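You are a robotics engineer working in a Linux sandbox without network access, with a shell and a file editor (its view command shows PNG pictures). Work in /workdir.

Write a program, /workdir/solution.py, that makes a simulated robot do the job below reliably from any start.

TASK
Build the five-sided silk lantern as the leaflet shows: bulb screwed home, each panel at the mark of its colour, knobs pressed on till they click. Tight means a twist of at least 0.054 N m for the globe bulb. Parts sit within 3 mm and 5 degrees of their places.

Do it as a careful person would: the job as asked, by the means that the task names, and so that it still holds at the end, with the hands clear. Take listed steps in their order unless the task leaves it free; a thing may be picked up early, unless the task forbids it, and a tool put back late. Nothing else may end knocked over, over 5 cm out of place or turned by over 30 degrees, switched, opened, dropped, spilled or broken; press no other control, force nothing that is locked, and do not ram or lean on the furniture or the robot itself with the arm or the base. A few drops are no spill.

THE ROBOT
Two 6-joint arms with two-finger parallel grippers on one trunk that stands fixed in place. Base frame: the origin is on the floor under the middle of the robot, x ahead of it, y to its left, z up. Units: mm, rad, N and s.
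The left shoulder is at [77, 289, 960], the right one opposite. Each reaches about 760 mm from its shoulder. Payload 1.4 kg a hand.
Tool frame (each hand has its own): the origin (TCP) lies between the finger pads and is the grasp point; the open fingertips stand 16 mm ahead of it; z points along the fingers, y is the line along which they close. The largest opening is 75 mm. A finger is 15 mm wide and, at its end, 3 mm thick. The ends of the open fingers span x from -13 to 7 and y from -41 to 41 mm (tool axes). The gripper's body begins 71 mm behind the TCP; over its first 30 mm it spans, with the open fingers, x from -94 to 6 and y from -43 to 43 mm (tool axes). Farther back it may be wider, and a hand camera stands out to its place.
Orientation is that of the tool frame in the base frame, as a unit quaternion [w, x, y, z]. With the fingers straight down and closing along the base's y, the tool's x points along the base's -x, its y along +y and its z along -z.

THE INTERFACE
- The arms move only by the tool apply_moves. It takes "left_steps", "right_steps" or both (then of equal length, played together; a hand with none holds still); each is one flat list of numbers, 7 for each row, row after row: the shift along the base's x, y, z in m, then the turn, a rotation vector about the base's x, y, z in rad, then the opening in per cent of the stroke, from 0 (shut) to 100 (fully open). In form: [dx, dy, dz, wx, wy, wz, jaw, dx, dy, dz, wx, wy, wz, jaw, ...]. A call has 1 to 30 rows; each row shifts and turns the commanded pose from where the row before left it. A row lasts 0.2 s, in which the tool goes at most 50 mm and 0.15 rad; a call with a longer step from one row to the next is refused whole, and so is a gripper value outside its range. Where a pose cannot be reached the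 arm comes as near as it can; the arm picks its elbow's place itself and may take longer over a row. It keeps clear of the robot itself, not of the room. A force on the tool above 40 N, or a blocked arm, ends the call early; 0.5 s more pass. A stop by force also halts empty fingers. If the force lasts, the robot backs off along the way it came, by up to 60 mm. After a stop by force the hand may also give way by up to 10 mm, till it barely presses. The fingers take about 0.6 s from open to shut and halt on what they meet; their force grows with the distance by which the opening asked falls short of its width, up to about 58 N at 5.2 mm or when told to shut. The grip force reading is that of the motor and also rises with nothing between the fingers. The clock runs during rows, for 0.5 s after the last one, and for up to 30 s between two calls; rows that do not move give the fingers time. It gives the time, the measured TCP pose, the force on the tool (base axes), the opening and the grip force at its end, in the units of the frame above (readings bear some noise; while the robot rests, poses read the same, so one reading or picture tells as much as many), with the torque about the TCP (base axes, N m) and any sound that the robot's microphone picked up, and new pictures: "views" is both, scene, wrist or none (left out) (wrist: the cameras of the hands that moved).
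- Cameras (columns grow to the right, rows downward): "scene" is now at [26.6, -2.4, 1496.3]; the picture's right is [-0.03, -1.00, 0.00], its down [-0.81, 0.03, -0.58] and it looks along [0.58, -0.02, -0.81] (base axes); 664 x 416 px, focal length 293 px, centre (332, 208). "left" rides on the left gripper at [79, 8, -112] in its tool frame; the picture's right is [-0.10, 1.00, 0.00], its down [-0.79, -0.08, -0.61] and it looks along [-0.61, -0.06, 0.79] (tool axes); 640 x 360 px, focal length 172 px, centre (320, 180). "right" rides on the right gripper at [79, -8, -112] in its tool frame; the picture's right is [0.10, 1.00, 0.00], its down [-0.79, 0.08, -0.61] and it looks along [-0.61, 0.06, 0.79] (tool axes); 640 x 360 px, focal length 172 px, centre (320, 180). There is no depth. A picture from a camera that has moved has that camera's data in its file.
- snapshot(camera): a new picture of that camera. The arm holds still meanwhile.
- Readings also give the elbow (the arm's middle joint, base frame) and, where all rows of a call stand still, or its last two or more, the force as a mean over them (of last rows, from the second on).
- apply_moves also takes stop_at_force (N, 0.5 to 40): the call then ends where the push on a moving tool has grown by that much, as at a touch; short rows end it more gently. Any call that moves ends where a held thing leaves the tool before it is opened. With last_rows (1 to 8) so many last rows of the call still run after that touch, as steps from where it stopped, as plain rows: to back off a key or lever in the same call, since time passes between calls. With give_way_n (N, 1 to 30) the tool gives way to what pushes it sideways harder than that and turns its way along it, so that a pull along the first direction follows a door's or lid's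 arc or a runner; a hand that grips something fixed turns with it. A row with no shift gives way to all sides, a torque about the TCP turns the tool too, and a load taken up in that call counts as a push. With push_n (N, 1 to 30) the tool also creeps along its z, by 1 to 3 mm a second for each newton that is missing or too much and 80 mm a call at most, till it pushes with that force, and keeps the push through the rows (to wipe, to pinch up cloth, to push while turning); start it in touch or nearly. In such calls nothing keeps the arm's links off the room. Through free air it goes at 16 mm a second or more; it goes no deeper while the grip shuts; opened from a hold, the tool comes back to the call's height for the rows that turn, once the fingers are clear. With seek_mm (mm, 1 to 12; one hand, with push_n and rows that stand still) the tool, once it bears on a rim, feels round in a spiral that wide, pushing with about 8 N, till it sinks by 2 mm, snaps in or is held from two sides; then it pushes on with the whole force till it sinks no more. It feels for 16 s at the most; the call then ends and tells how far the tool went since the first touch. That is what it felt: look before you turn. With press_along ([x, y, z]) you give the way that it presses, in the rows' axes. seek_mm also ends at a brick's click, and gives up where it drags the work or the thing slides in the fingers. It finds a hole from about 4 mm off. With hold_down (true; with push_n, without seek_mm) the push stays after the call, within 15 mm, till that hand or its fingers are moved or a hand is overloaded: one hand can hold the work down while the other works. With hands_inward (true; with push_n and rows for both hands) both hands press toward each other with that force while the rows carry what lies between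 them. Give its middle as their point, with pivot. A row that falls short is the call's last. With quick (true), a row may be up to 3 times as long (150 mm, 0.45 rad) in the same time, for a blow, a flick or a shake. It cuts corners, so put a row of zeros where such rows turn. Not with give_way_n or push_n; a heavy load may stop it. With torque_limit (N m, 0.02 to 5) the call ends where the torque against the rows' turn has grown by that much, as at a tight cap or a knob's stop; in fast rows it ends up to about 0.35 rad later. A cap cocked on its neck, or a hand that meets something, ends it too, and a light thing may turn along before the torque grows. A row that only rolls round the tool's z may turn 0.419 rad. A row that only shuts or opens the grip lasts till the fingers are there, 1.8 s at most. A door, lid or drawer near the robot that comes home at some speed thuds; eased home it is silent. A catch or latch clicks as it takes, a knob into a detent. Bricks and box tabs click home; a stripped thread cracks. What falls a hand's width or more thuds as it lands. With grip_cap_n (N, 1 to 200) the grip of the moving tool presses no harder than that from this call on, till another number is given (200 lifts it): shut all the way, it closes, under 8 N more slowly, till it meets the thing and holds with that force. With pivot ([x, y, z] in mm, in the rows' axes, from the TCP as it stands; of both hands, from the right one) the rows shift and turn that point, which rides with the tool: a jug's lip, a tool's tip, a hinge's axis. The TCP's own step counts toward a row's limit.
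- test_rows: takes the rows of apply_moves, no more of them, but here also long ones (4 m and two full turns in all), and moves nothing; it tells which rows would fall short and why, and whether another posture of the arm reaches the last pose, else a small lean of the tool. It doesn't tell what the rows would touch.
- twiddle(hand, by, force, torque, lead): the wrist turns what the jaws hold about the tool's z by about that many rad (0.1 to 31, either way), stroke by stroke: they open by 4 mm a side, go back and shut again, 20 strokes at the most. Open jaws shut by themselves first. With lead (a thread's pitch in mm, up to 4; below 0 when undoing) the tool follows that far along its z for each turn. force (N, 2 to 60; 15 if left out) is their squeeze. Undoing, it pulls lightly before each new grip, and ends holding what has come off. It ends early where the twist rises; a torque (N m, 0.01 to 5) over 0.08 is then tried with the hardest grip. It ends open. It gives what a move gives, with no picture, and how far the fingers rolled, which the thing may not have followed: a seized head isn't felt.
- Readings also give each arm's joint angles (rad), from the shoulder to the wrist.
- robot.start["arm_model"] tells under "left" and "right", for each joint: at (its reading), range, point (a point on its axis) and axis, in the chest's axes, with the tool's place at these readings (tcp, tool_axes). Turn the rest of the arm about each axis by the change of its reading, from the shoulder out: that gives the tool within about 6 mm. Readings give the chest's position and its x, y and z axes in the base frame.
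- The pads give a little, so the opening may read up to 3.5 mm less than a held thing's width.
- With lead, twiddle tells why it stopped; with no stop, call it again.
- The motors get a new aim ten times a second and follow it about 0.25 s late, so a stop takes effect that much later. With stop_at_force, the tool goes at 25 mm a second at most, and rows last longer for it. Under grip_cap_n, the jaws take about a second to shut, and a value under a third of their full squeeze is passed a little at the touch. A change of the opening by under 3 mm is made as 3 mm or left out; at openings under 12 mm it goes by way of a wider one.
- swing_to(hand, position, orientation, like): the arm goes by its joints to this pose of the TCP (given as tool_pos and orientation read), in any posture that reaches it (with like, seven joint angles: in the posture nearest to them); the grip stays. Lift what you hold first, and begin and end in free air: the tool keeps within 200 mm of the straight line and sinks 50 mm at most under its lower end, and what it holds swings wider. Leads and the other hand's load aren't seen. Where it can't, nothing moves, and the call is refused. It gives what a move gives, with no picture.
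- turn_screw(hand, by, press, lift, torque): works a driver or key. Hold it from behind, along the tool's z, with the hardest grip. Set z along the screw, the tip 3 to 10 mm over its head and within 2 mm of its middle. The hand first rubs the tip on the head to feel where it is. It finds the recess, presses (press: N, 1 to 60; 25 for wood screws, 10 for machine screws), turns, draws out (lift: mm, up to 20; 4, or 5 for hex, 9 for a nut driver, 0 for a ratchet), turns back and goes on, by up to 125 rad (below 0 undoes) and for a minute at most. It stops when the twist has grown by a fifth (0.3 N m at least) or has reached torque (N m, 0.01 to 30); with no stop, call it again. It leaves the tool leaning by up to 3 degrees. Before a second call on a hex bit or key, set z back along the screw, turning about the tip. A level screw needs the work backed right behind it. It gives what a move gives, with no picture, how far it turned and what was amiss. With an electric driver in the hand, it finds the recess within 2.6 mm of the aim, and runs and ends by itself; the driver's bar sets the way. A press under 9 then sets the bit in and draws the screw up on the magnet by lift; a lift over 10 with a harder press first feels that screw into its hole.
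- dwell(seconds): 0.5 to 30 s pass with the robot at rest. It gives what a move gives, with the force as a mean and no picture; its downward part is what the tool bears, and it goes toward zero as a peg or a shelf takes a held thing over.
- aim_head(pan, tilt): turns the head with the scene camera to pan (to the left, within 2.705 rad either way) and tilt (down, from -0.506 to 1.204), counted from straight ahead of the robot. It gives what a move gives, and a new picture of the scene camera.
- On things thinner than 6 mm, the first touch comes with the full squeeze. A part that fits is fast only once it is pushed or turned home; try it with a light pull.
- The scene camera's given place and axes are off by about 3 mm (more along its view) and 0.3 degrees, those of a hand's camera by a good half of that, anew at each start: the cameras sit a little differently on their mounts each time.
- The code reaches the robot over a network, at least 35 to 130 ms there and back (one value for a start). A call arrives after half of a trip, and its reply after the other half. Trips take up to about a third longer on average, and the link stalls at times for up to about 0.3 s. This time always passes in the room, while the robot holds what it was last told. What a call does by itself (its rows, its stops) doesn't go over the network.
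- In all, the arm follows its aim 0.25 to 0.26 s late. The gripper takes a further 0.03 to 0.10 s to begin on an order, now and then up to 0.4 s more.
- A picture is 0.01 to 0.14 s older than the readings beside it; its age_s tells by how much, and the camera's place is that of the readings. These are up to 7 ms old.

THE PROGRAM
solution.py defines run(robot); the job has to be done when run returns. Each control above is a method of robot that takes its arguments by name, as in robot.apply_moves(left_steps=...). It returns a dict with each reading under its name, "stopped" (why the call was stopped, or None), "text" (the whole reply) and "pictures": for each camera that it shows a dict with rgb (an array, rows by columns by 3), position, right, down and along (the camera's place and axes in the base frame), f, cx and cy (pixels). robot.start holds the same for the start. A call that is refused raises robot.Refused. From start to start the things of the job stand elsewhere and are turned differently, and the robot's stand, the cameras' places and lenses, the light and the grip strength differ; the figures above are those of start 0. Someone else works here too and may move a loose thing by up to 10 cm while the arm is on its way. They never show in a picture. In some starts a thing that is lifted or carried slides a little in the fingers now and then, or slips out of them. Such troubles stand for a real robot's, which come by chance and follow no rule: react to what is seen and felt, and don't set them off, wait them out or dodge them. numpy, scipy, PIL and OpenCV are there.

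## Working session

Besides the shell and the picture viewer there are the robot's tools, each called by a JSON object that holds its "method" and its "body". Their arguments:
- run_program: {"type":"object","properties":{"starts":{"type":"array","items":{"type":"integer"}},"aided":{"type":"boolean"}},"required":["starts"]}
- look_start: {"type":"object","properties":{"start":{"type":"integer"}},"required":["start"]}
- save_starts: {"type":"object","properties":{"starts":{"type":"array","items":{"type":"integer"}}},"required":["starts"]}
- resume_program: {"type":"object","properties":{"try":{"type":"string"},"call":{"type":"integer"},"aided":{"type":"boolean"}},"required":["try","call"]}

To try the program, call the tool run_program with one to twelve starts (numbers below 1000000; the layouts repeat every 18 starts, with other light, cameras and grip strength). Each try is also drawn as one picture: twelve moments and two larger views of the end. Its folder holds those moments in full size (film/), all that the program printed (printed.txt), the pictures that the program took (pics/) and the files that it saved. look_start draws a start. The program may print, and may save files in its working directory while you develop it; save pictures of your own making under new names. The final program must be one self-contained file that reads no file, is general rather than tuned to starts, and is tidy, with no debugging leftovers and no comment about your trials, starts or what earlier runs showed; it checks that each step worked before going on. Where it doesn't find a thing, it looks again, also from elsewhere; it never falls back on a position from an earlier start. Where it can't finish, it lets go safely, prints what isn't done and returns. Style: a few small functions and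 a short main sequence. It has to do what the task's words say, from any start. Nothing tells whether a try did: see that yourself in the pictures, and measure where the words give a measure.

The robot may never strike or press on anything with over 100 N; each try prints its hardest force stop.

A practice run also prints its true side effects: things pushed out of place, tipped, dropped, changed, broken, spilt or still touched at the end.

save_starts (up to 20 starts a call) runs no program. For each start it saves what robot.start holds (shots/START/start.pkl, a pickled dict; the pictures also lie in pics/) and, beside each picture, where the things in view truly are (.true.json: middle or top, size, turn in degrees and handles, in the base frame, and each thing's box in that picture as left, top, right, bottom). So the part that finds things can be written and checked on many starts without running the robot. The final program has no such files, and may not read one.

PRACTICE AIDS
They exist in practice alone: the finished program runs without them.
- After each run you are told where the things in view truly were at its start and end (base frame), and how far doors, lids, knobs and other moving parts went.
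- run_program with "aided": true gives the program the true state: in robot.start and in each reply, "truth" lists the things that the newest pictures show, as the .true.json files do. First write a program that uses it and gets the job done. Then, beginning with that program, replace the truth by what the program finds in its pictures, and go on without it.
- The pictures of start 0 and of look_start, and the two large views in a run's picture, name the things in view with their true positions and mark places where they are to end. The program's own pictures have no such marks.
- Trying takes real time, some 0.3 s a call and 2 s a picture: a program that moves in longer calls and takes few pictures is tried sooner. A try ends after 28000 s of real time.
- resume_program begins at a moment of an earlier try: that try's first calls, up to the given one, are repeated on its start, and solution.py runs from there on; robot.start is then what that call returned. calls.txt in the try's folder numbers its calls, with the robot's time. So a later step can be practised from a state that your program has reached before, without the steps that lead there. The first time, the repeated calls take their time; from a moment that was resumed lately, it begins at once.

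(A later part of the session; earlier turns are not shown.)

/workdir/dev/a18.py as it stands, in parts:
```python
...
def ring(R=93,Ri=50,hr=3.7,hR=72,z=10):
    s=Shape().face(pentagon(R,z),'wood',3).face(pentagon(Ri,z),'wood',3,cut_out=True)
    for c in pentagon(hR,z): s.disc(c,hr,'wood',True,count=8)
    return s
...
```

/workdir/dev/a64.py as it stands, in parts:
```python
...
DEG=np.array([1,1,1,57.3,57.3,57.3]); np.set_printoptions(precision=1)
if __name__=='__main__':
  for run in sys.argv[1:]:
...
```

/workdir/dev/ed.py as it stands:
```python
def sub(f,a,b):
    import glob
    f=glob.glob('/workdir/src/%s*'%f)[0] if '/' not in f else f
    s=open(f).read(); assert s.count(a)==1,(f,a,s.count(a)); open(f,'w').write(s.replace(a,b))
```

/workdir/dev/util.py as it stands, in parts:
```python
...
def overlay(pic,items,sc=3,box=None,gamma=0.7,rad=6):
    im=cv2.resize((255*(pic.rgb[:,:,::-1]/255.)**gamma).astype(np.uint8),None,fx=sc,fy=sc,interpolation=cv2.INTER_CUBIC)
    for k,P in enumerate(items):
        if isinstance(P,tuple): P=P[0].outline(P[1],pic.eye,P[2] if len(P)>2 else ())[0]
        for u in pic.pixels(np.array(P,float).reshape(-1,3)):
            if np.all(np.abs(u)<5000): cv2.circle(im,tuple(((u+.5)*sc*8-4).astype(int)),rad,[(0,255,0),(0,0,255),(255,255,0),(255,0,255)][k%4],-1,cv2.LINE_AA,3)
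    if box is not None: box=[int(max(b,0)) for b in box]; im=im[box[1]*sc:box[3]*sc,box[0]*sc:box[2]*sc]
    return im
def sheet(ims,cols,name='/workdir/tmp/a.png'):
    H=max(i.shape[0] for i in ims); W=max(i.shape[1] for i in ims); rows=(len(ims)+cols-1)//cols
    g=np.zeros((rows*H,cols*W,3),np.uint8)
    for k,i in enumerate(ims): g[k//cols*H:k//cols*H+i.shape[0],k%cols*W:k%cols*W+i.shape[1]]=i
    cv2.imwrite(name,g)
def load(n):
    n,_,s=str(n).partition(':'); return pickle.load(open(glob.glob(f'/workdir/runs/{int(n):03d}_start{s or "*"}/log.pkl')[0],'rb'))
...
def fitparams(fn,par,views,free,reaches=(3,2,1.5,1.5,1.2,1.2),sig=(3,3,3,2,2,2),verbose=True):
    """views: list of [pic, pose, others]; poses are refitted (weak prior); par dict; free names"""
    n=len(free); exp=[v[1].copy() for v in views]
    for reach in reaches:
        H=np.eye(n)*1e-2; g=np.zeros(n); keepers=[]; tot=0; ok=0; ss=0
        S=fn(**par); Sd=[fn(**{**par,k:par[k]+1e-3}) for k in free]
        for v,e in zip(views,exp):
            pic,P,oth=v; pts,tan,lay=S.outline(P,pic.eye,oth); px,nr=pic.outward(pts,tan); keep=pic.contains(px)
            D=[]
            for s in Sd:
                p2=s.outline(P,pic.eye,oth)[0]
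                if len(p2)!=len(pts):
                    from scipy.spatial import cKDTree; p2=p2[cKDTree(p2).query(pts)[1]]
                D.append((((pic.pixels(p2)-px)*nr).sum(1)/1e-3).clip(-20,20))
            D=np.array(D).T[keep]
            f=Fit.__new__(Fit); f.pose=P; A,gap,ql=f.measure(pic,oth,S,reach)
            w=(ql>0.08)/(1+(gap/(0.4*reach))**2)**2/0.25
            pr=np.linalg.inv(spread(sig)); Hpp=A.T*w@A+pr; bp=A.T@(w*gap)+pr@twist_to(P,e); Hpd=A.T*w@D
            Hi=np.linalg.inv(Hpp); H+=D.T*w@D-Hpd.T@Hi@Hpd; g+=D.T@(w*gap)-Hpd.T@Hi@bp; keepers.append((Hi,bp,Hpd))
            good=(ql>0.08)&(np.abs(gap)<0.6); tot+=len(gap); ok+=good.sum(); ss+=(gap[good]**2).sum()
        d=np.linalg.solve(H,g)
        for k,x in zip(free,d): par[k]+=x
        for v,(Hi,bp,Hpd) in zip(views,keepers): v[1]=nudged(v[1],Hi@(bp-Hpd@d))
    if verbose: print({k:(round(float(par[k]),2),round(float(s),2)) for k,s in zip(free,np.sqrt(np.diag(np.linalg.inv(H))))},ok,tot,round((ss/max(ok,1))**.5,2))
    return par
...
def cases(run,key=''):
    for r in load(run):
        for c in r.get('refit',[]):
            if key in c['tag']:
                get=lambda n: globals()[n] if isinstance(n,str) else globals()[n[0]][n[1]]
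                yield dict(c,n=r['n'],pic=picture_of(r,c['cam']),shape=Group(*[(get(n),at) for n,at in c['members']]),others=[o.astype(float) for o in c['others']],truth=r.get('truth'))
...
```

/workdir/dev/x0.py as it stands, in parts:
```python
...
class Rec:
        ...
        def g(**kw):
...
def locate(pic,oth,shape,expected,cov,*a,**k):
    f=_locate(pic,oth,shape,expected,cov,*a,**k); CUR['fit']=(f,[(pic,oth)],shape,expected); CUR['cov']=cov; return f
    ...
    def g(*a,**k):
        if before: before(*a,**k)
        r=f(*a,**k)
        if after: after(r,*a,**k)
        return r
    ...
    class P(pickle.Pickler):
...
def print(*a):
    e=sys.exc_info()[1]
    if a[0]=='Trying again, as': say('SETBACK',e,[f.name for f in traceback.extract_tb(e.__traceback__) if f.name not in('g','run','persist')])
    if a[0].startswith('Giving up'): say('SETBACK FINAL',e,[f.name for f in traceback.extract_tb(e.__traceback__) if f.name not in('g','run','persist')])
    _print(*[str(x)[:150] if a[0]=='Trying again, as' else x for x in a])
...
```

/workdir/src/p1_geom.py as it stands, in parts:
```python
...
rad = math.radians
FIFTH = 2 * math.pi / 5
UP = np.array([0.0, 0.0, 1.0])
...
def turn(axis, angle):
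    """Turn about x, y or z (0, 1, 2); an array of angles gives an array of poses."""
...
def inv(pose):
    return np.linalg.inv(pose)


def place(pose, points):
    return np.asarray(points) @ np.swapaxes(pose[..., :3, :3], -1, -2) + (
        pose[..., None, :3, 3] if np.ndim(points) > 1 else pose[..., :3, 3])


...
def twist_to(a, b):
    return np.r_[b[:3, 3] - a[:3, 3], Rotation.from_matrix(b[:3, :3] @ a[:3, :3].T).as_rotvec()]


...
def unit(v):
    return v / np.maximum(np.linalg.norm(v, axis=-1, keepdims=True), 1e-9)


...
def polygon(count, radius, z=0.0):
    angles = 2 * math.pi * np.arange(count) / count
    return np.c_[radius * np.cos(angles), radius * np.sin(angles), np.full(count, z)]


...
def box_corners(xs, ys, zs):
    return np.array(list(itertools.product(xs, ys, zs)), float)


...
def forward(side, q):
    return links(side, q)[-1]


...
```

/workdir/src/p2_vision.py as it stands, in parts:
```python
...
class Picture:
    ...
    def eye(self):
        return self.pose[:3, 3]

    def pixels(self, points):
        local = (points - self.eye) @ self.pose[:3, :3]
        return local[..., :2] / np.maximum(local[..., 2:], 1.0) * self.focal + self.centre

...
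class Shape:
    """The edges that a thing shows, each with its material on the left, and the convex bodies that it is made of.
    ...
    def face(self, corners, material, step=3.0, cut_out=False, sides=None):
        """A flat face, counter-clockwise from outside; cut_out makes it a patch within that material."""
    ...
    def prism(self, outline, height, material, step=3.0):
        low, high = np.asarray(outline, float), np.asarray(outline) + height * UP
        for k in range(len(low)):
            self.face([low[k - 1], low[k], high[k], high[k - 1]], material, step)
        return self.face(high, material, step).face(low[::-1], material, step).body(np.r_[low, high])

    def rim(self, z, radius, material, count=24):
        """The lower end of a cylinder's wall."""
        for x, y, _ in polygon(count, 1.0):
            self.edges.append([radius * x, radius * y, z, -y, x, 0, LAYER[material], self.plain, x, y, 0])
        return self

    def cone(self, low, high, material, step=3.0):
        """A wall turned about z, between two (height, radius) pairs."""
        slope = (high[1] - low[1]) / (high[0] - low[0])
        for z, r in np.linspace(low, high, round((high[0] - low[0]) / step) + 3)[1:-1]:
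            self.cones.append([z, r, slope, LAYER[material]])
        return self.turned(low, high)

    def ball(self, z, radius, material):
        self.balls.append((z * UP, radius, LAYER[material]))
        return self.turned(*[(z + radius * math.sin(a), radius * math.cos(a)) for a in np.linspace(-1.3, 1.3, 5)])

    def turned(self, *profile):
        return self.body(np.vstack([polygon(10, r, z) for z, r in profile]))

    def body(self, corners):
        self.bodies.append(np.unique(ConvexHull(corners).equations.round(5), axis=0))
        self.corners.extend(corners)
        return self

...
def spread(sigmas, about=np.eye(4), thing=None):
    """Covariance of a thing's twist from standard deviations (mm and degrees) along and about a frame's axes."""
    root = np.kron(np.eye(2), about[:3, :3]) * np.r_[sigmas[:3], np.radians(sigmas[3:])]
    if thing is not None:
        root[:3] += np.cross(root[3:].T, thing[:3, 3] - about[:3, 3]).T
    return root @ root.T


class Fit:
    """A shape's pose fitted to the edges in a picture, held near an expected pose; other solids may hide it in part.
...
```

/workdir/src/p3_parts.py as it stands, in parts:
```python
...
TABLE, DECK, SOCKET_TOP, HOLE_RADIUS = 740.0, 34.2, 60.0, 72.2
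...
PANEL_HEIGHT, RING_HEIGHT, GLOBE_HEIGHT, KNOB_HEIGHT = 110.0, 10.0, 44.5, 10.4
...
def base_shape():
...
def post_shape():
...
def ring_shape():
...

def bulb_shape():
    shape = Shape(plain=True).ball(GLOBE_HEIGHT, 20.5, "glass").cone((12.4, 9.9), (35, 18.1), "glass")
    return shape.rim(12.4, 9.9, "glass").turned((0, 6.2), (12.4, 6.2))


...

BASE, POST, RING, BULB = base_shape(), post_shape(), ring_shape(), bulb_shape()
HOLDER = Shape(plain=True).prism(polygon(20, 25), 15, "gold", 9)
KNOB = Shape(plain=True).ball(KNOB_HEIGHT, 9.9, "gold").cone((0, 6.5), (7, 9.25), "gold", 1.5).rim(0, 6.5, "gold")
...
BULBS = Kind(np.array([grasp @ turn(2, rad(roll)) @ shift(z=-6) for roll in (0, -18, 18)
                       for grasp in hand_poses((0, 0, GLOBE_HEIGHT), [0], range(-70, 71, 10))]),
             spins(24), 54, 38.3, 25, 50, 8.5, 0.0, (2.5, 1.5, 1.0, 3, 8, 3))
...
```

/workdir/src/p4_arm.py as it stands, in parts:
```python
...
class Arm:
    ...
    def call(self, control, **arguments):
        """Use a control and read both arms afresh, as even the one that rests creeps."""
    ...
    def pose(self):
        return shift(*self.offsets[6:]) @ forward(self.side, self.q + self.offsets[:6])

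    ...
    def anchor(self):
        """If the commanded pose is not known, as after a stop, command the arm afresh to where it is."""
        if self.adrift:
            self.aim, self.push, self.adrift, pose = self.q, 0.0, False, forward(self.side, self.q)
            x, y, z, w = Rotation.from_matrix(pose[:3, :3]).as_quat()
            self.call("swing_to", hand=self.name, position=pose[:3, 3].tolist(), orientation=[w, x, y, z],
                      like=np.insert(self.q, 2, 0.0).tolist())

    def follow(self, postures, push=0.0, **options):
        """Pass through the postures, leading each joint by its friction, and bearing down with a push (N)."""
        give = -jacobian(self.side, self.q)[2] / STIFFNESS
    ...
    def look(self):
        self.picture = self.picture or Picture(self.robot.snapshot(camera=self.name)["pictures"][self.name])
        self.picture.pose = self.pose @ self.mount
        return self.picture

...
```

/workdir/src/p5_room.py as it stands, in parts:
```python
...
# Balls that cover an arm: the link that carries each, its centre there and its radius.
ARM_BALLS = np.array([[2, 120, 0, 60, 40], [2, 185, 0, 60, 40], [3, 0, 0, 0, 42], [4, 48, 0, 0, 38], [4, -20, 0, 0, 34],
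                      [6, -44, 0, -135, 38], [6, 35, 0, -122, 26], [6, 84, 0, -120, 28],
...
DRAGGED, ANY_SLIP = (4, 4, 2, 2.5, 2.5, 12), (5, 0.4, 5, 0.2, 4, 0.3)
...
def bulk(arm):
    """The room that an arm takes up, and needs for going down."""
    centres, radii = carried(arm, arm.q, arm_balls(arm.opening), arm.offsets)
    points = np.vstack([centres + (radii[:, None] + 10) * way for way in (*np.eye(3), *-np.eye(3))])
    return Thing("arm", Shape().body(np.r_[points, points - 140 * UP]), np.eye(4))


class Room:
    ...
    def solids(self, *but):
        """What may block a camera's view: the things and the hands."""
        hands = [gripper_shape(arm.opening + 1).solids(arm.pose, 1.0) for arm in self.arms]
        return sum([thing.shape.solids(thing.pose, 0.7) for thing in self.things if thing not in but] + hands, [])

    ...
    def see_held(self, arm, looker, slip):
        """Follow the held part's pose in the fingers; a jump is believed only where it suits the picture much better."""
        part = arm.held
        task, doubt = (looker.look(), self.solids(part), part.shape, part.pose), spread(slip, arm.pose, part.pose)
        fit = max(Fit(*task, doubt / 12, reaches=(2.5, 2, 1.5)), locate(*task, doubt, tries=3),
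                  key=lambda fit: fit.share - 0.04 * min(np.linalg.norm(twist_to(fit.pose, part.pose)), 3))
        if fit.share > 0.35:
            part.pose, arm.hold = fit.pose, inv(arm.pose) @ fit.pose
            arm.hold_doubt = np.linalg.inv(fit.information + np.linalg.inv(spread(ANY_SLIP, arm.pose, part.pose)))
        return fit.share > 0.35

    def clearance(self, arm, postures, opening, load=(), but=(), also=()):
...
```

View /workdir/tmp/a.png

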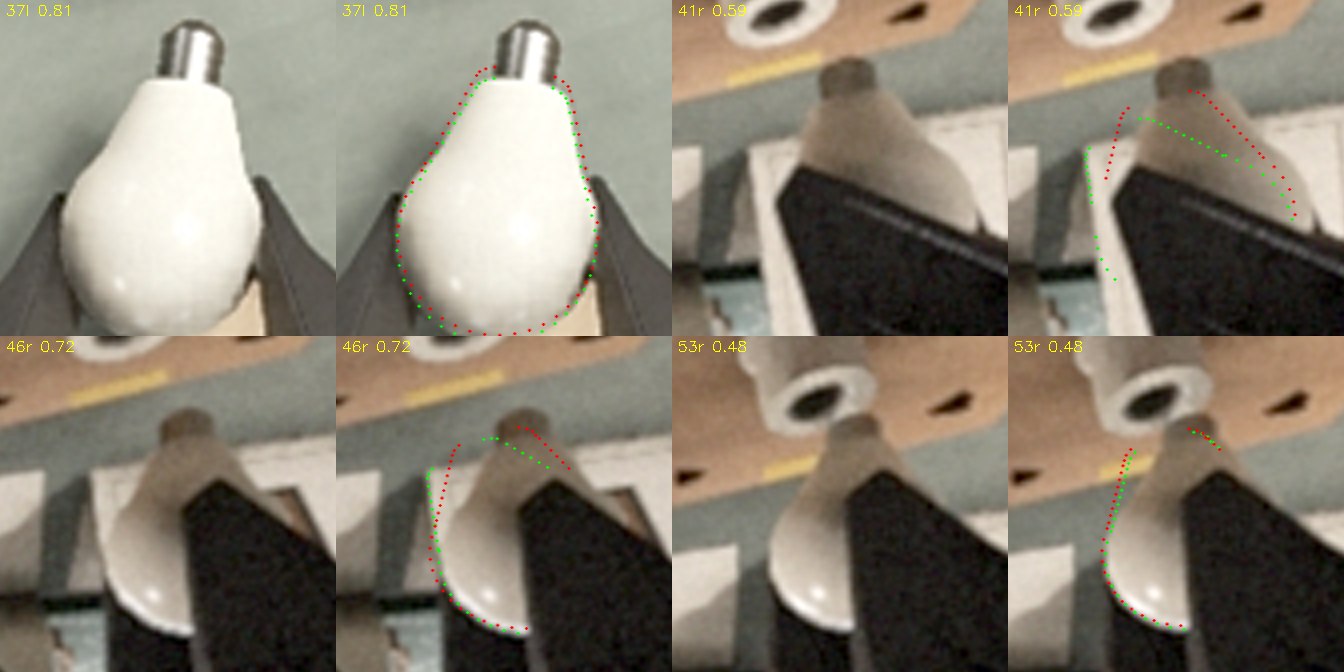

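```bash
cd /workdir/dev; cat > t.py <<'E'
from ed import sub
sub('p2','''    "black": (0''','''    "any": (0, 999, -1.0, 9.0, 0.0, 9.0),
    "black": (0''')
sub('p3','''    shape = Shape().face(polygon(5, 95.06, DECK), "wood")
    for k in range(5):
''','''    shape = Shape().face(polygon(5, 95.06, DECK), "wood")
    for k in range(5):
        shape.face([*polygon(5, 95.06, 16.3)[[k - 1, k]], DECK * UP + polygon(5, 95.06)[k]], "pine", sides=[0])
''')
sub('p3','''    shape = Shape().face(polygon(5, 93.0, RING_HEIGHT), "wood").face(polygon(5, 50.2, RING_HEIGHT), "wood", cut_out=True)
    band = [polygon(5, radius, z)[:2] for radius in (50.2, 93.0) for z in (0, RING_HEIGHT)]
    for k in range(5):
        shape.face(polygon(8, 3.9) + polygon(5, HOLE_RADIUS, RING_HEIGHT)[k], "wood", cut_out=True)
        shape.body(place(turn(2, k * FIFTH), np.vstack(band)))
    return shape
''','''    shape = Shape()
    for hole in polygon(5, HOLE_RADIUS, RING_HEIGHT):
        shape.face(polygon(8, 3.9) + hole, "wood", cut_out=True)
    shape.plain = True
    for k in range(5):
        shape.prism(np.r_[polygon(5, 93.0)[[k - 1, k]], polygon(5, 50.2)[[k, k - 1]]], RING_HEIGHT, "pine")
    return shape
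''')
E
python t.py; cat > a68.py <<'E'
from util import *
np.set_printoptions(precision=1)
def bare(cap=6.2,z0=0.5,r0=5.2,neck=9.9,R=20.5):
    shape = Shape(plain=True).ball(GLOBE_HEIGHT, R, "any").cone((12.4, neck), (35, 18.1), "any", 2).rim(12.4, neck, "any")
    return shape.cone((z0,cap),(12.4,cap),"any",2).rim(z0,r0,"any",16)
BARE=bare()
def tilt(P): return math.degrees(math.acos(P[2,2]))
def tfit(c,tool,E,S=BARE,sig=(1.2,.6,1.2,1,12,1)):
    fits=[Fit(c['pic'],c['others'],S,E,spread(sig,tool,E),tool@turn(1,rad(a))@inv(tool)@E,(3,2,1.5,1.5)) for a in range(-24,25,4)]
    return fits
if __name__=='__main__':
  ims=[]
  for run in sys.argv[1:]:
    C=list(cases(run,'held bulb')); own=C[0]['tag'][0]; side=1 if own=='l' else -1; mount=None; L=load(run); last=None
    for i,c in enumerate(C):
        if c['tag'][0]==own: oc=c
        else: oc=next(x for x in C[i:] if x['tag'][0]==own) if 0 else oc
        # tool frame from the prior covariance is not stored: use own camera pose
        cam=oc['cam']; m=np.eye(4); m[:3,:3]=np.array([[-.1*side,1,0],[-.79,-.08*side,-.61],[-.61,-.06*side,.79]]).T; m[:3,:3]=Rotation.from_matrix(m[:3,:3]).as_matrix(); m[:3,3]=[79,8*side,-112]
        tool=cam@inv(m); E=oc['E'] if c is not oc and oc['n']==c['n']-1 and 0 else c['E']
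        ctr=place(E,GLOBE_HEIGHT*UP); tool[:3,3]=ctr
        fits=tfit(c,tool,E); f=max(fits,key=lambda f:f.count*f.share); ang=lambda P: math.degrees((inv(tool)@P@inv(E)@tool)[0,2])
        T=[t for t in c['truth'] if 'globe' in t['name']]; 
        rivals=[g.share for g in fits if abs(ang(g.pose)-ang(f.pose))>4]
        print(run,c['n'],c['tag'][0],'own' if c is oc else 'WIT','E tilt %.0f old %.0f (%.2f) new %.0f (%d/%.2f rival %.2f, turn %.1f sd %.1f) true %s'%(tilt(E),tilt(c['pose']),c['share'],tilt(f.pose),f.count,f.share,max(rivals,default=0),ang(f.pose),57.3*np.sqrt(tool[:3,1]@f.covariance[3:,3:]@tool[:3,1]),T[0].get('tilt') if T else None))
        mm=c['pic'].pixels(place(E,30*UP)); im=overlay(c['pic'],[(BARE,f.pose,c['others'])],3,(mm[0]-40,mm[1]-40,mm[0]+40,mm[1]+40),rad=6).copy(); cv2.putText(im,'%s %d%s'%(run,c['n'],c['tag'][0]),(5,15),0,.5,(0,255,255)); ims.append(im)
  sheet(ims,6)
E
python a68.py 39:6 39:3 39:2 39:10 38:3
```

```text
39:6 37 l own E tilt 70 old 67 (0.81) new 65 (59/0.84 rival 0.70, turn -5.6 sd 2.3) true 70
39:6 40 l own E tilt 18 old 5 (0.67) new 6 (35/0.50 rival 0.42, turn 12.3 sd 2.3) true 5
39:6 40 l own E tilt 5 old 4 (0.65) new 2 (55/0.79 rival 0.67, turn 2.3 sd 2.2) true 5
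39:6 41 r WIT E tilt 1 old 18 (0.59) new 9 (25/0.60 rival 0.43, turn 7.9 sd 0.6) true 5
39:6 45 l own E tilt 18 old 1 (0.71) new 1 (55/0.79 rival 0.69, turn 17.4 sd 2.0) true 10
39:6 46 r WIT E tilt 1 old 18 (0.72) new 13 (35/0.67 rival 0.47, turn 13.1 sd 0.7) true 10
39:6 52 l own E tilt 0 old 1 (0.70) new 2 (58/0.83 rival 0.69, turn 2.0 sd 2.0) true 11
39:6 53 r WIT E tilt 0 old 0 (0.48) new 15 (30/0.59 rival 0.63, turn 15.1 sd 0.7) true 11
39:6 68 l own E tilt 1 old 2 (0.67) new 2 (57/0.81 rival 0.75, turn -1.5 sd 1.9) true 10
39:6 69 r WIT E tilt 1 old 1 (0.52) new 5 (30/0.65 rival 0.61, turn 4.7 sd 0.9) true 10
39:3 39 l own E tilt 71 old 70 (0.66) new 91 (51/0.78 rival 0.76, turn -21.2 sd 0.8) true 69
39:3 42 l own E tilt 4 old 7 (0.72) new 24 (56/0.88 rival 0.87, turn 21.6 sd 0.8) true 3
39:3 42 l own E tilt 7 old 7 (0.72) new 26 (59/0.92 rival 0.88, turn 19.1 sd 0.7) true 3
39:3 43 r WIT E tilt 1 old 4 (0.72) new 3 (36/0.68 rival 0.47, turn 3.5 sd 0.7) true 3
39:3 47 l own E tilt 3 old 2 (0.54) new 19 (59/0.91 rival 0.97, turn 21.7 sd 0.7) true 4
39:3 48 r WIT E tilt 0 old 3 (0.67) new 7 (40/0.73 rival 0.57, turn -7.4 sd 0.8) true 4
39:3 51 l own E tilt 1 old 1 (0.54) new 20 (58/0.92 rival 0.90, turn 20.7 sd 0.8) true 3
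39:3 52 r WIT E tilt 1 old 1 (0.71) new 5 (45/0.82 rival 0.63, turn -4.4 sd 0.8) true 3
39:2 48 l own E tilt 71 old 69 (0.71) new 57 (61/0.92 rival 0.80, turn 16.1 sd 0.6) true 70
39:2 51 l own E tilt 2 old 2 (0.76) new 17 (57/0.90 rival 0.95, turn 19.3 sd 0.8) true 2
39:2 52 r WIT E tilt 1 old 2 (0.79) new 2 (36/0.67 rival 0.60, turn -0.8 sd 0.6) true 2
39:2 55 l own E tilt 4 old 3 (0.76) new 12 (61/0.92 rival 0.93, turn 13.9 sd 0.6) true 2
39:2 56 r WIT E tilt 1 old 4 (0.90) new 2 (38/0.73 rival 0.56, turn -1.1 sd 0.7) true 2
39:10 41 l own E tilt 71 old 71 (0.51) new 95 (57/0.92 rival 0.88, turn -23.8 sd 0.6) true 70
39:10 44 l own E tilt 3 old 3 (0.83) new 23 (62/0.94 rival 0.95, turn -22.8 sd 0.6) true 3
39:10 45 r WIT E tilt 1 old 3 (0.91) new 2 (35/0.78 rival 0.62, turn 1.3 sd 0.7) true 3
39:10 49 l own E tilt 2 old 2 (0.93) new 24 (60/0.95 rival 0.98, turn -24.2 sd 0.6) true 2
39:10 50 r WIT E tilt 1 old 2 (0.86) new 2 (40/0.83 rival 0.76, turn 1.3 sd 0.6) true 2
38:3 38 l own E tilt 71 old 70 (0.90) new 81 (62/0.95 rival 0.93, turn -11.0 sd 0.7) true 70
38:3 40 l own E tilt 2 old 2 (0.73) new 11 (59/0.89 rival 0.90, turn -10.3 sd 0.8) true 17
38:3 45 l own E tilt 1 old 1 (0.88) new 12 (62/0.93 rival 0.98, turn -12.1 sd 0.8) true 15
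38:3 58 l own E tilt 0 old 0 (0.73) new 14 (57/0.86 rival 0.93, turn -14.5 sd 0.7) true 15
38:3 77 l own E tilt 0 old 0 (0.73) new 15 (48/0.72 rival 0.80, turn -14.6 sd 0.7) true 14
38:3 79 l own E tilt 1 old 1 (0.80) new 9 (53/0.80 rival 0.78, turn -9.2 sd 0.8) true 15
38:3 88 l own E tilt 1 old 1 (0.73) new 14 (58/0.88 rival 0.90, turn -14.8 sd 0.7) true 13
38:3 97 l own E tilt 0 old 1 (0.71) new 15 (58/0.88 rival 0.88, turn -15.6 sd 0.8) true 15
38:3 110 l own E tilt 0 old 0 (0.63) new 14 (49/0.73 rival 0.80, turn -13.9 sd 0.8) true 15
38:3 112 l own E tilt 1 old 1 (0.73) new 15 (59/0.91 rival 0.80, turn -15.0 sd 0.7) true 15
38:3 130 l own E tilt 1 old 1 (0.80) new 14 (56/0.84 rival 0.85, turn -14.6 sd 0.7) true 14
38:3 143 l own E tilt 1 old 1 (0.73) new 16 (53/0.80 rival 0.78, turn -16.3 sd 0.7) true 14
38:3 159 l own E tilt 0 old 0 (0.66) new 16 (47/0.71 rival 0.78, turn -16.6 sd 0.8) true 15
38:3 162 l own E tilt 1 old 1 (0.73) new 18 (53/0.80 rival 0.83, turn -17.8 sd 0.8) true 16
38:3 179 l own E tilt 1 old 1 (0.78) new 14 (62/0.95 rival 0.88, turn -14.5 sd 0.8) true 14
38:3 195 l own E tilt 1 old 1 (0.68) new 18 (57/0.86 rival 0.88, turn -18.9 sd 0.8) true 14
38:3 197 l own E tilt 1 old 1 (0.71) new 16 (60/0.90 rival 0.78, turn -16.5 sd 0.9) true 16
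38:3 200 l own E tilt 1 old 1 (0.73) new 18 (51/0.77 rival 0.83, turn -18.1 sd 1.0) true 16
38:3 213 l own E tilt 1 old 1 (0.83) new 18 (56/0.85 rival 0.90, turn -18.5 sd 0.8) true 15
38:3 227 l own E tilt 0 old 0 (0.66) new 14 (51/0.82 rival 0.80, turn -14.0 sd 1.1) true 15
38:3 230 l own E tilt 0 old 0 (0.68) new 19 (49/0.74 rival 0.83, turn -19.3 sd 0.8) true 16
38:3 241 l own E tilt 1 old 1 (0.68) new 13 (58/0.88 rival 0.88, turn -14.6 sd 0.9) true 15
38:3 254 l own E tilt 1 old 1 (0.66) new 19 (53/0.80 rival 0.88, turn -20.0 sd 0.7) true 15
38:3 269 l own E tilt 0 old 0 (0.61) new 16 (56/0.89 rival 0.90, turn -16.1 sd 1.0) true 16
38:3 271 l own E tilt 1 old 1 (0.66) new 19 (46/0.71 rival 0.83, turn -18.8 sd 1.0) true 17
38:3 282 l own E tilt 1 old 1 (0.68) new 19 (46/0.69 rival 0.84, turn -19.6 sd 1.0) true 16
38:3 297 l own E tilt 1 old 1 (0.61) new 16 (51/0.85 rival 0.80, turn -16.9 sd 1.1) true 17
38:3 311 l own E tilt 0 old 0 (0.61) new 18 (57/0.86 rival 0.90, turn -18.2 sd 0.8) true 18
38:3 314 l own E tilt 1 old 1 (0.68) new 24 (53/0.80 rival 0.91, turn -23.6 sd 0.8) true 19
38:3 329 l own E tilt 1 old 1 (0.68) new 19 (59/0.88 rival 0.85, turn -19.8 sd 0.7) true 18
38:3 344 l own E tilt 1 old 1 (0.66) new 18 (56/0.88 rival 0.83, turn -18.2 sd 1.0) true 18
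38:3 346 l own E tilt 1 old 1 (0.71) new 18 (59/0.89 rival 0.90, turn -18.6 sd 0.8) true 19
38:3 350 l own E tilt 0 old 1 (0.76) new 20 (59/0.89 rival 0.90, turn -20.0 sd 0.7) true 20
38:3 361 l own E tilt 1 old 1 (0.66) new 19 (56/0.85 rival 0.85, turn -19.2 sd 0.9) true 20
38:3 374 l own E tilt 0 old 0 (0.54) new 21 (61/0.91 rival 0.96, turn -21.1 sd 0.7) true 21
38:3 377 l own E tilt 1 old 1 (0.66) new 20 (58/0.88 rival 0.84, turn -19.9 sd 0.8) true 22
38:3 388 l own E tilt 1 old 1 (0.73) new 19 (60/0.92 rival 0.91, turn -20.0 sd 0.8) true 21
38:3 402 l own E tilt 0 old 0 (0.59) new 22 (48/0.73 rival 0.85, turn -22.1 sd 0.8) true 22
```

View /workdir/tmp/a.png

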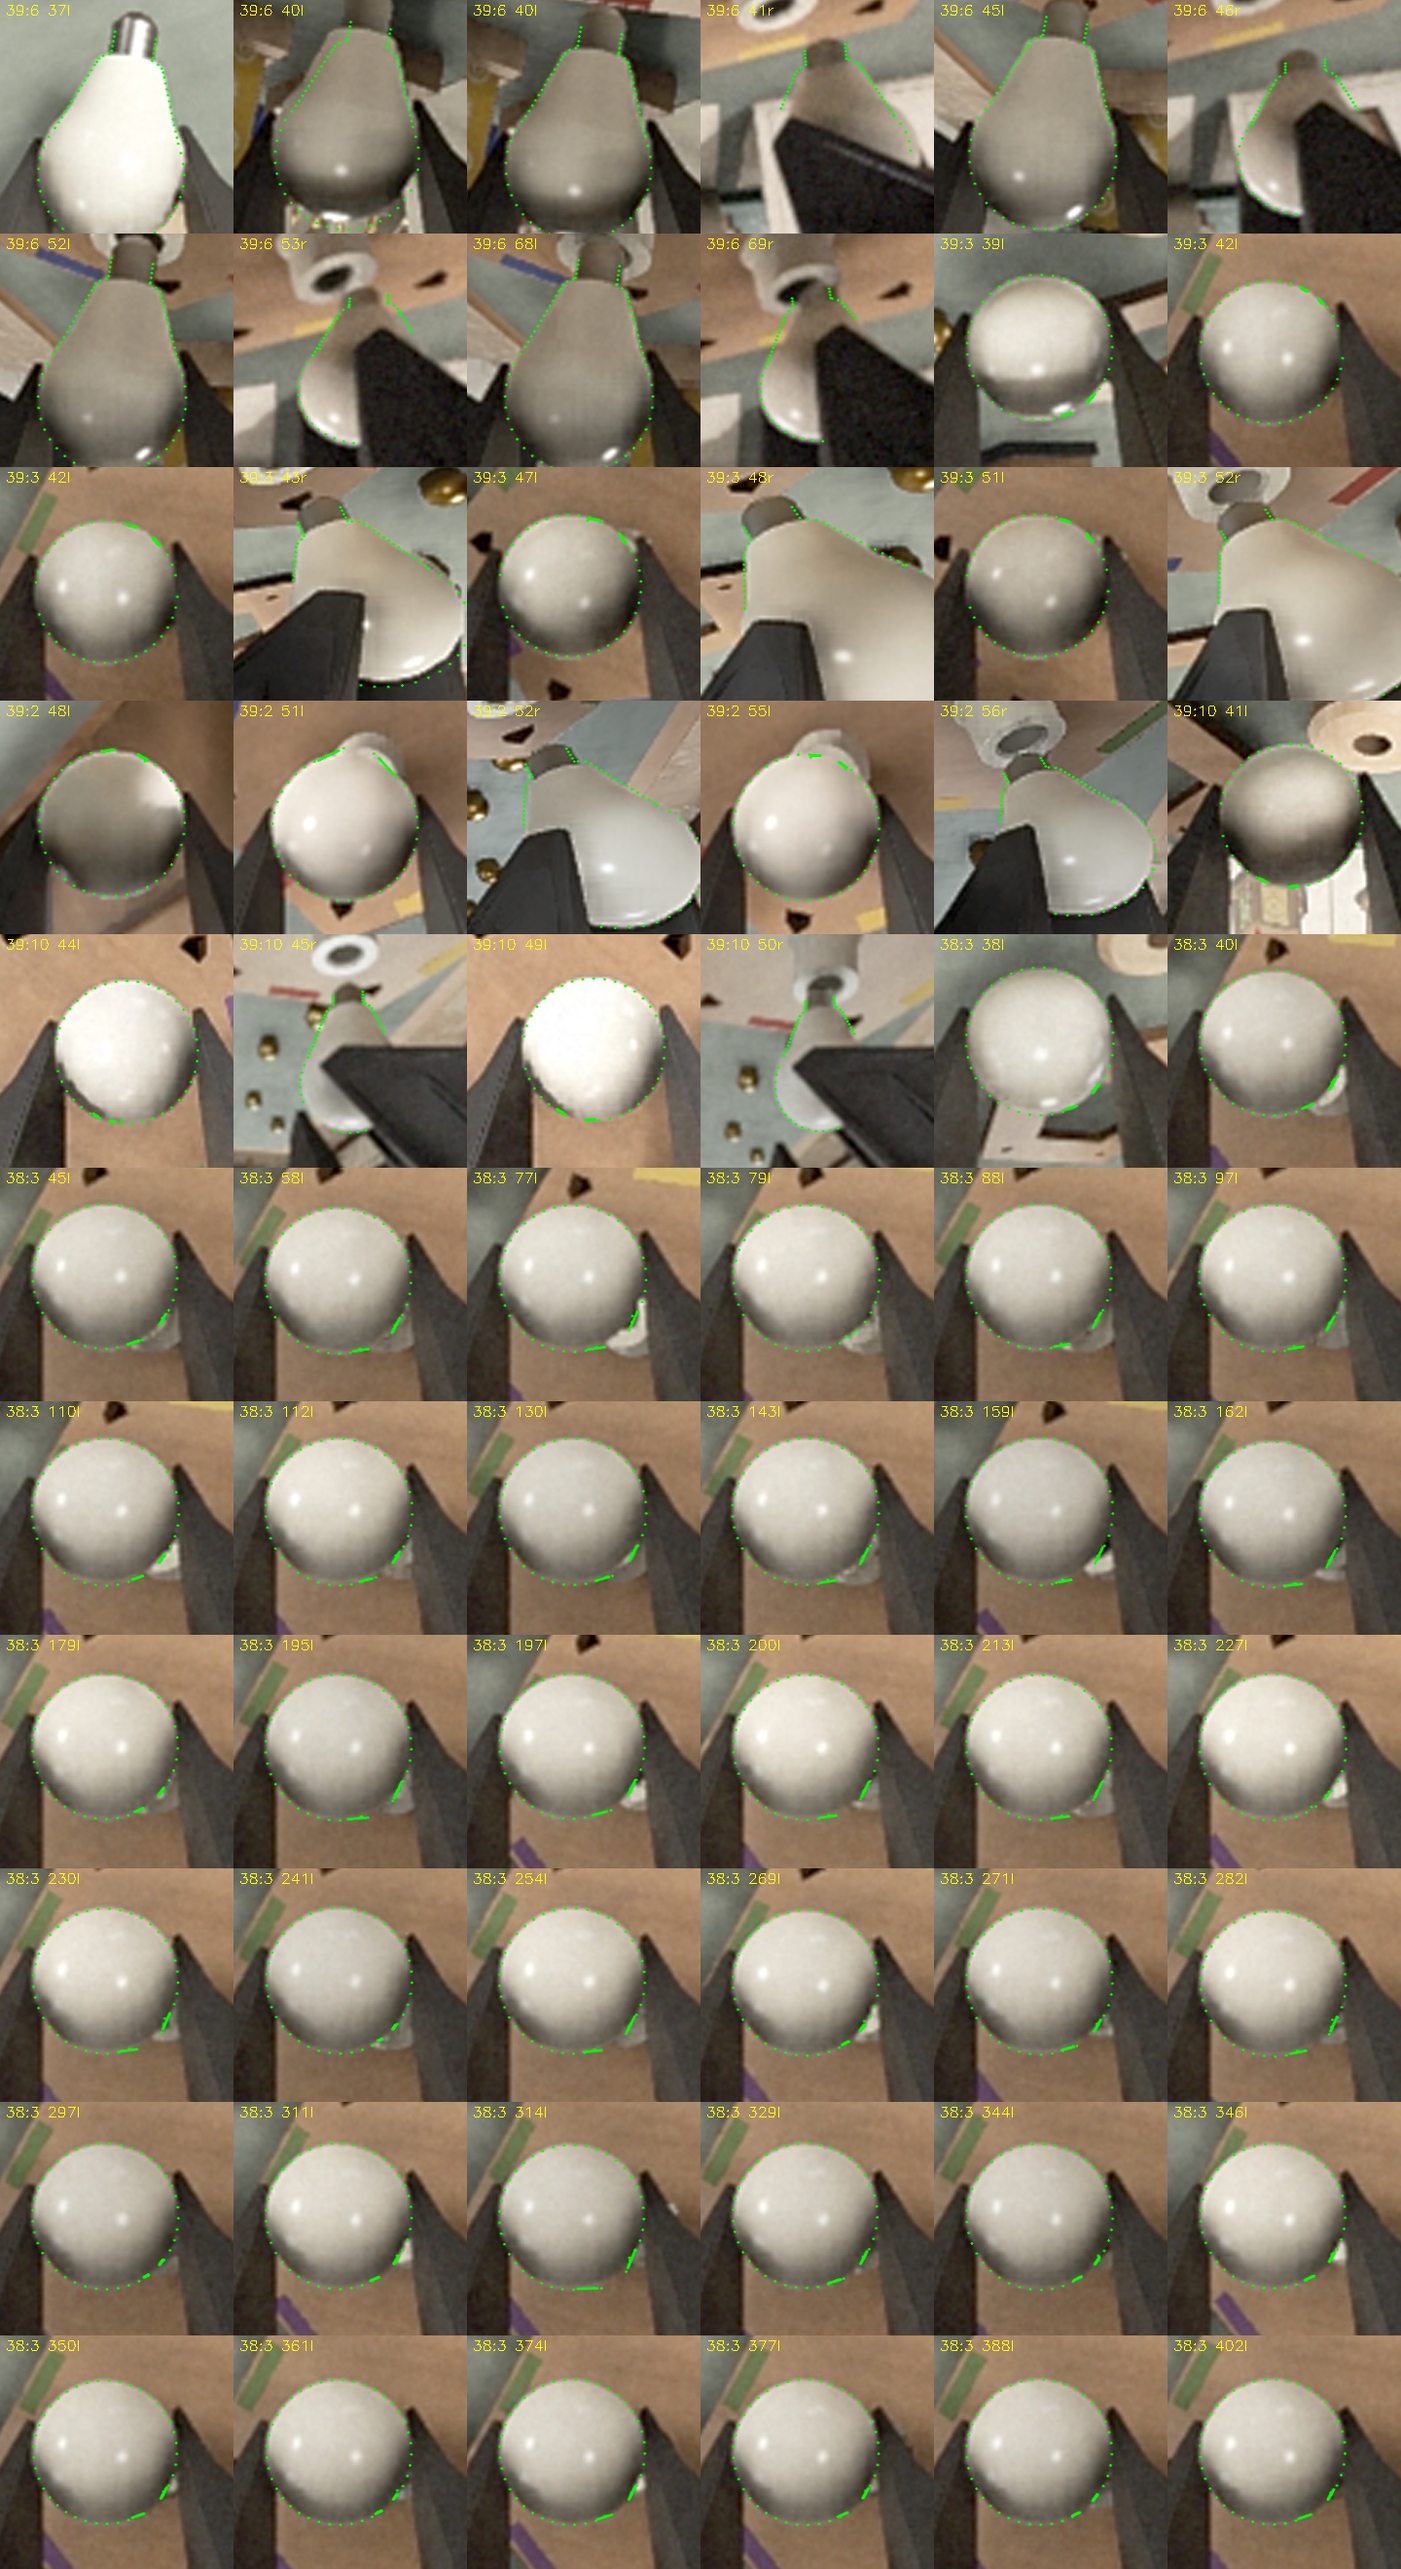

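```bash
cd /workdir/dev; cat > a69.py <<'E'
from a68 import *
def bare(cap=6.6,z0=1.0,neck=9.9,R=20.5,zn=12.4,r2=18.1):
    shape = Shape(plain=True).ball(GLOBE_HEIGHT, R, "any").cone((zn, neck), (35, r2), "any", 2).rim(zn, neck, "any")
    return shape.cone((z0,cap),(12.0,cap),"any",2).rim(z0,cap,"any",24)
views=[]; CS=[]
for run in ('39:6','39:3','39:2','39:10'):
    C=list(cases(run,'held bulb')); own=C[0]['tag'][0]; side=1 if own=='l' else -1
    for c in C:
        if c['tag'][0]==own: oc=c
        m=np.eye(4); m[:3,:3]=np.array([[-.1*side,1,0],[-.79,-.08*side,-.61],[-.61,-.06*side,.79]]).T; m[:3,:3]=Rotation.from_matrix(m[:3,:3]).as_matrix(); m[:3,3]=[79,8*side,-112]
        tool=oc['cam']@inv(m); E=c['E']; tool[:3,3]=place(E,GLOBE_HEIGHT*UP)
        if c is not oc:
            f=max(tfit(c,tool,E,bare(),(2,1,2,1,12,1)),key=lambda f:f.count*f.share); views.append([c['pic'],f.pose,c['others']]); CS.append((run,c,tool))
        elif run=='39:6' and c['n']!=40: views.append([c['pic'],c['pose'],c['others']])
par=fitparams(bare,dict(cap=6.6,z0=1.0,neck=9.9,R=20.5,zn=12.4,r2=18.1),views,['cap','z0','neck','zn','r2'],sig=(1,1,1,2,2,2))
S=bare(**par); ims=[]
for run,c,tool in CS:
    E=c['E']; ang=lambda P: math.degrees((inv(tool)@P@inv(E)@tool)[0,2]); out=[]
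    for sig in ((1.2,.6,1.2,1,12,1),(2,1,2,1,12,1)):
        fits=tfit(c,tool,E,S,sig); f=max(fits,key=lambda f:f.count*f.share); T=[t for t in c['truth'] if 'globe' in t['name']]
        rivals=[g.share for g in fits if abs(ang(g.pose)-ang(f.pose))>4]
        out.append('tilt %.0f (%d/%.2f rival %.2f) shift %s'%(tilt(f.pose),f.count,f.share,max(rivals,default=0),place(inv(tool)@f.pose,GLOBE_HEIGHT*UP)))
    print(run,c['n'],*out,'true',T[0].get('tilt'))
    mm=c['pic'].pixels(place(E,25*UP)); im=overlay(c['pic'],[(S,f.pose,c['others'])],3,(mm[0]-36,mm[1]-36,mm[0]+36,mm[1]+36),rad=6).copy(); cv2.putText(im,'%s %d%s'%(run,c['n'],c['tag'][0]),(5,15),0,.5,(0,255,255)); ims.append(im)
sheet(ims,6)
E
python a69.py
```

```text
Traceback (most recent call last):
  File "/workdir/dev/a69.py", line 15, in <module>
    par=fitparams(bare,dict(cap=6.6,z0=1.0,neck=9.9,R=20.5,zn=12.4,r2=18.1),views,['cap','z0','neck','zn','r2'],sig=(1,1,1,2,2,2))
  File "/workdir/dev/util.py", line 46, in fitparams
    pr=np.linalg.inv(spread(sig)); Hpp=A.T*w@A+pr; bp=A.T@(w*gap)+pr@twist_to(P,e); Hpd=A.T*w@D
                                       ~~~~~~~^~~
ValueError: operands could not be broadcast together with shapes (7,7) (6,6) 
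```

View /workdir/tmp/a.png

```text
The path /workdir/tmp/a.png does not exist. Please provide a valid path.
```

```bash
cd /workdir/dev; sed -i 's/A,gap,ql=f.measure(pic,oth,S,reach)$/A,gap,ql=f.measure(pic,oth,S,reach); A=A[:,:6]/' util.py; python a69.py
```

```text
{'cap': (6.65, 0.04), 'z0': (1.3, 0.16), 'neck': (9.73, 0.11), 'zn': (13.19, 0.21), 'r2': (17.52, 0.1)} 813 997 0.27
39:6 41 tilt 10 (32/0.60 rival 0.46) shift [-0.1  0.1 -0.1] tilt 10 (35/0.66 rival 0.49) shift [-0.2  0.2  0.1] true 5
39:6 46 tilt 11 (39/0.61 rival 0.44) shift [ 0.4  0.  -2. ] tilt 10 (45/0.70 rival 0.52) shift [ 0.5  0.  -2.7] true 10
39:6 53 tilt 12 (48/0.84 rival 0.59) shift [-0.4  0.3 -1.2] tilt 12 (47/0.82 rival 0.55) shift [-0.4  0.6 -1.3] true 11
39:6 69 tilt 9 (34/0.63 rival 0.56) shift [-1.2  0.3  0.6] tilt 9 (36/0.65 rival 0.62) shift [-1.2  0.5  0.6] true 10
39:3 43 tilt 4 (48/0.74 rival 0.45) shift [-1.6 -0.   2.1] tilt 4 (50/0.77 rival 0.46) shift [-2.   0.3  2.2] true 3
39:3 48 tilt 5 (57/0.84 rival 0.51) shift [-0.2  0.4 -0.7] tilt 5 (58/0.85 rival 0.54) shift [-0.4  0.7 -0.8] true 4
39:3 52 tilt 3 (62/0.94 rival 0.68) shift [-0.2  0.1  0.2] tilt 3 (63/0.95 rival 0.66) shift [-0.3  0.3  0.2] true 3
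39:2 52 tilt 2 (50/0.77 rival 0.59) shift [-0.7  0.2  0.2] tilt 2 (54/0.83 rival 0.59) shift [-1.   0.7  0.2] true 2
39:2 56 tilt 2 (52/0.80 rival 0.60) shift [-0.3  0.2 -0.3] tilt 2 (53/0.82 rival 0.59) shift [-0.5  0.5 -0.2] true 2
39:10 45 tilt 2 (49/0.86 rival 0.60) shift [ 0.3 -0.1  1.3] tilt 2 (49/0.84 rival 0.59) shift [ 0.3 -0.2  1.5] true 3
39:10 50 tilt 2 (55/0.89 rival 0.62) shift [-0.3 -0.  -0. ] tilt 2 (56/0.90 rival 0.57) shift [-0.3 -0.  -0. ] true 2
```

View /workdir/tmp/a.png

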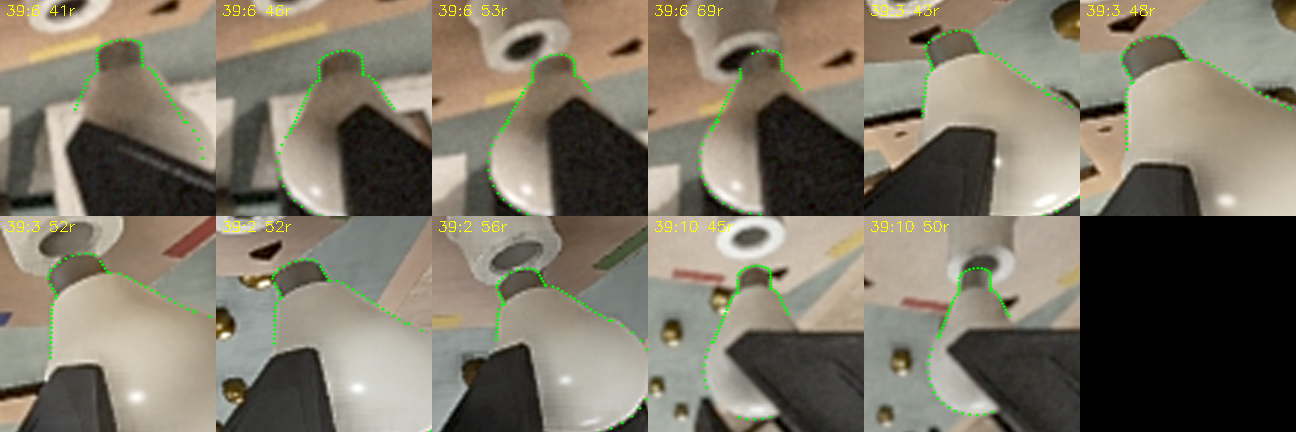

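```bash
cd /workdir/dev
cat > t.py <<'E'
from ed import sub
sub('p3','''def bulb_shape():
    shape = Shape(plain=True).ball(GLOBE_HEIGHT, 20.5, "glass").cone((12.4, 9.9), (35, 18.1), "glass")
    return shape.rim(12.4, 9.9, "glass").turned((0, 6.2), (12.4, 6.2))
''','''def bulb_shape(material):
    shape = Shape(plain=True).ball(GLOBE_HEIGHT, 20.5, material).cone((12.9, 9.8), (35, 17.8), material, 2.5)
    return shape.rim(12.9, 9.8, material).turned((1.3, 6.65), (12.9, 6.65))
''')
sub('p3','''BASE, POST, RING, BULB = base_shape(), post_shape(), ring_shape(), bulb_shape()
''','''BASE, POST, RING, BULB = base_shape(), post_shape(), ring_shape(), bulb_shape("glass")
BARE_BULB = bulb_shape("any").cone((1.3, 6.65), (12, 6.65), "any", 2).rim(1.3, 6.65, "any")
''')
sub('p4','''        if self.adrift:
            self.aim, self.push, self.adrift, pose = self.q, 0.0, False, forward(self.side, self.q)
            x, y, z, w = Rotation.from_matrix(pose[:3, :3]).as_quat()
            self.call("swing_to", hand=self.name, position=pose[:3, 3].tolist(), orientation=[w, x, y, z],
                      like=np.insert(self.q, 2, 0.0).tolist())
''','''        if self.adrift:
            self.aim, self.push, pose = self.q, 0.0, forward(self.side, self.q)
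            x, y, z, w = Rotation.from_matrix(pose[:3, :3]).as_quat()
            with contextlib.suppress(Setback):
                self.call("swing_to", hand=self.name, position=pose[:3, 3].tolist(), orientation=[w, x, y, z],
                          like=np.insert(self.q, 2, 0.0).tolist())
                self.adrift = False
''')
sub('p5','''ARM_BALLS = np.array([[2, 120, 0, 60, 40], [2, 185, 0, 60, 40], [3, 0, 0, 0, 42],''','''ARM_BALLS = np.array([[2, 10, 0, 20, 55], [2, 120, 0, 60, 40], [2, 185, 0, 60, 40], [3, 0, 0, 0, 42],''')
sub('p5','(radii[:, None] + 10) * way for way in (*np.eye(3), *-np.eye(3))]','(radii[:, None] + 28) * way for way in unit(box_corners(*[(-1, 0, 1)] * 3))]')
sub('p5','''        task, doubt = (looker.look(), self.solids(part), part.shape, part.pose), spread(slip, arm.pose, part.pose)
        fit = max(Fit(*task, doubt / 12, reaches=(2.5, 2, 1.5)), locate(*task, doubt, tries=3),
                  key=lambda fit: fit.share - 0.04 * min(np.linalg.norm(twist_to(fit.pose, part.pose)), 3))
        if fit.share > 0.35:
            part.pose, arm.hold = fit.pose, inv(arm.pose) @ fit.pose
            arm.hold_doubt = np.linalg.inv(fit.information + np.linalg.inv(spread(ANY_SLIP, arm.pose, part.pose)))
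        return fit.share > 0.35
''','''        scene, doubt = (looker.look(), self.solids(part)), spread(slip, arm.pose, part.pose)
        if part.kind is BULBS and looker is not arm:
            starts = arm.pose @ turn(1, np.radians(range(-24, 25, 4))) @ arm.hold
            fits = [Fit(*scene, BARE_BULB, part.pose, doubt, start, (3, 2, 1.5, 1.5)) for start in starts]
        else:
            fits = [Fit(*scene, part.shape, part.pose, doubt / 12, reaches=(2.5, 2, 1.5)),
                    locate(*scene, part.shape, part.pose, doubt, tries=3)]
        fit = max(fits, key=lambda fit: fit.share - 0.04 * min(np.linalg.norm(twist_to(fit.pose, part.pose)), 3))
        found = fit.share > 0.35 and fit.count > 10
        if found:
            part.pose, arm.hold = fit.pose, inv(arm.pose) @ fit.pose
            arm.hold_doubt = np.linalg.inv(fit.information + np.linalg.inv(spread(ANY_SLIP, arm.pose, part.pose)))
        return found
''')
E
python t.py; cat ed.py
```

```text
def sub(f,a,b):
    import glob
    f=glob.glob('/workdir/src/%s*'%f)[0] if '/' not in f else f
    s=open(f).read(); assert s.count(a)==1,(f,a,s.count(a)); open(f,'w').write(s.replace(a,b))
```

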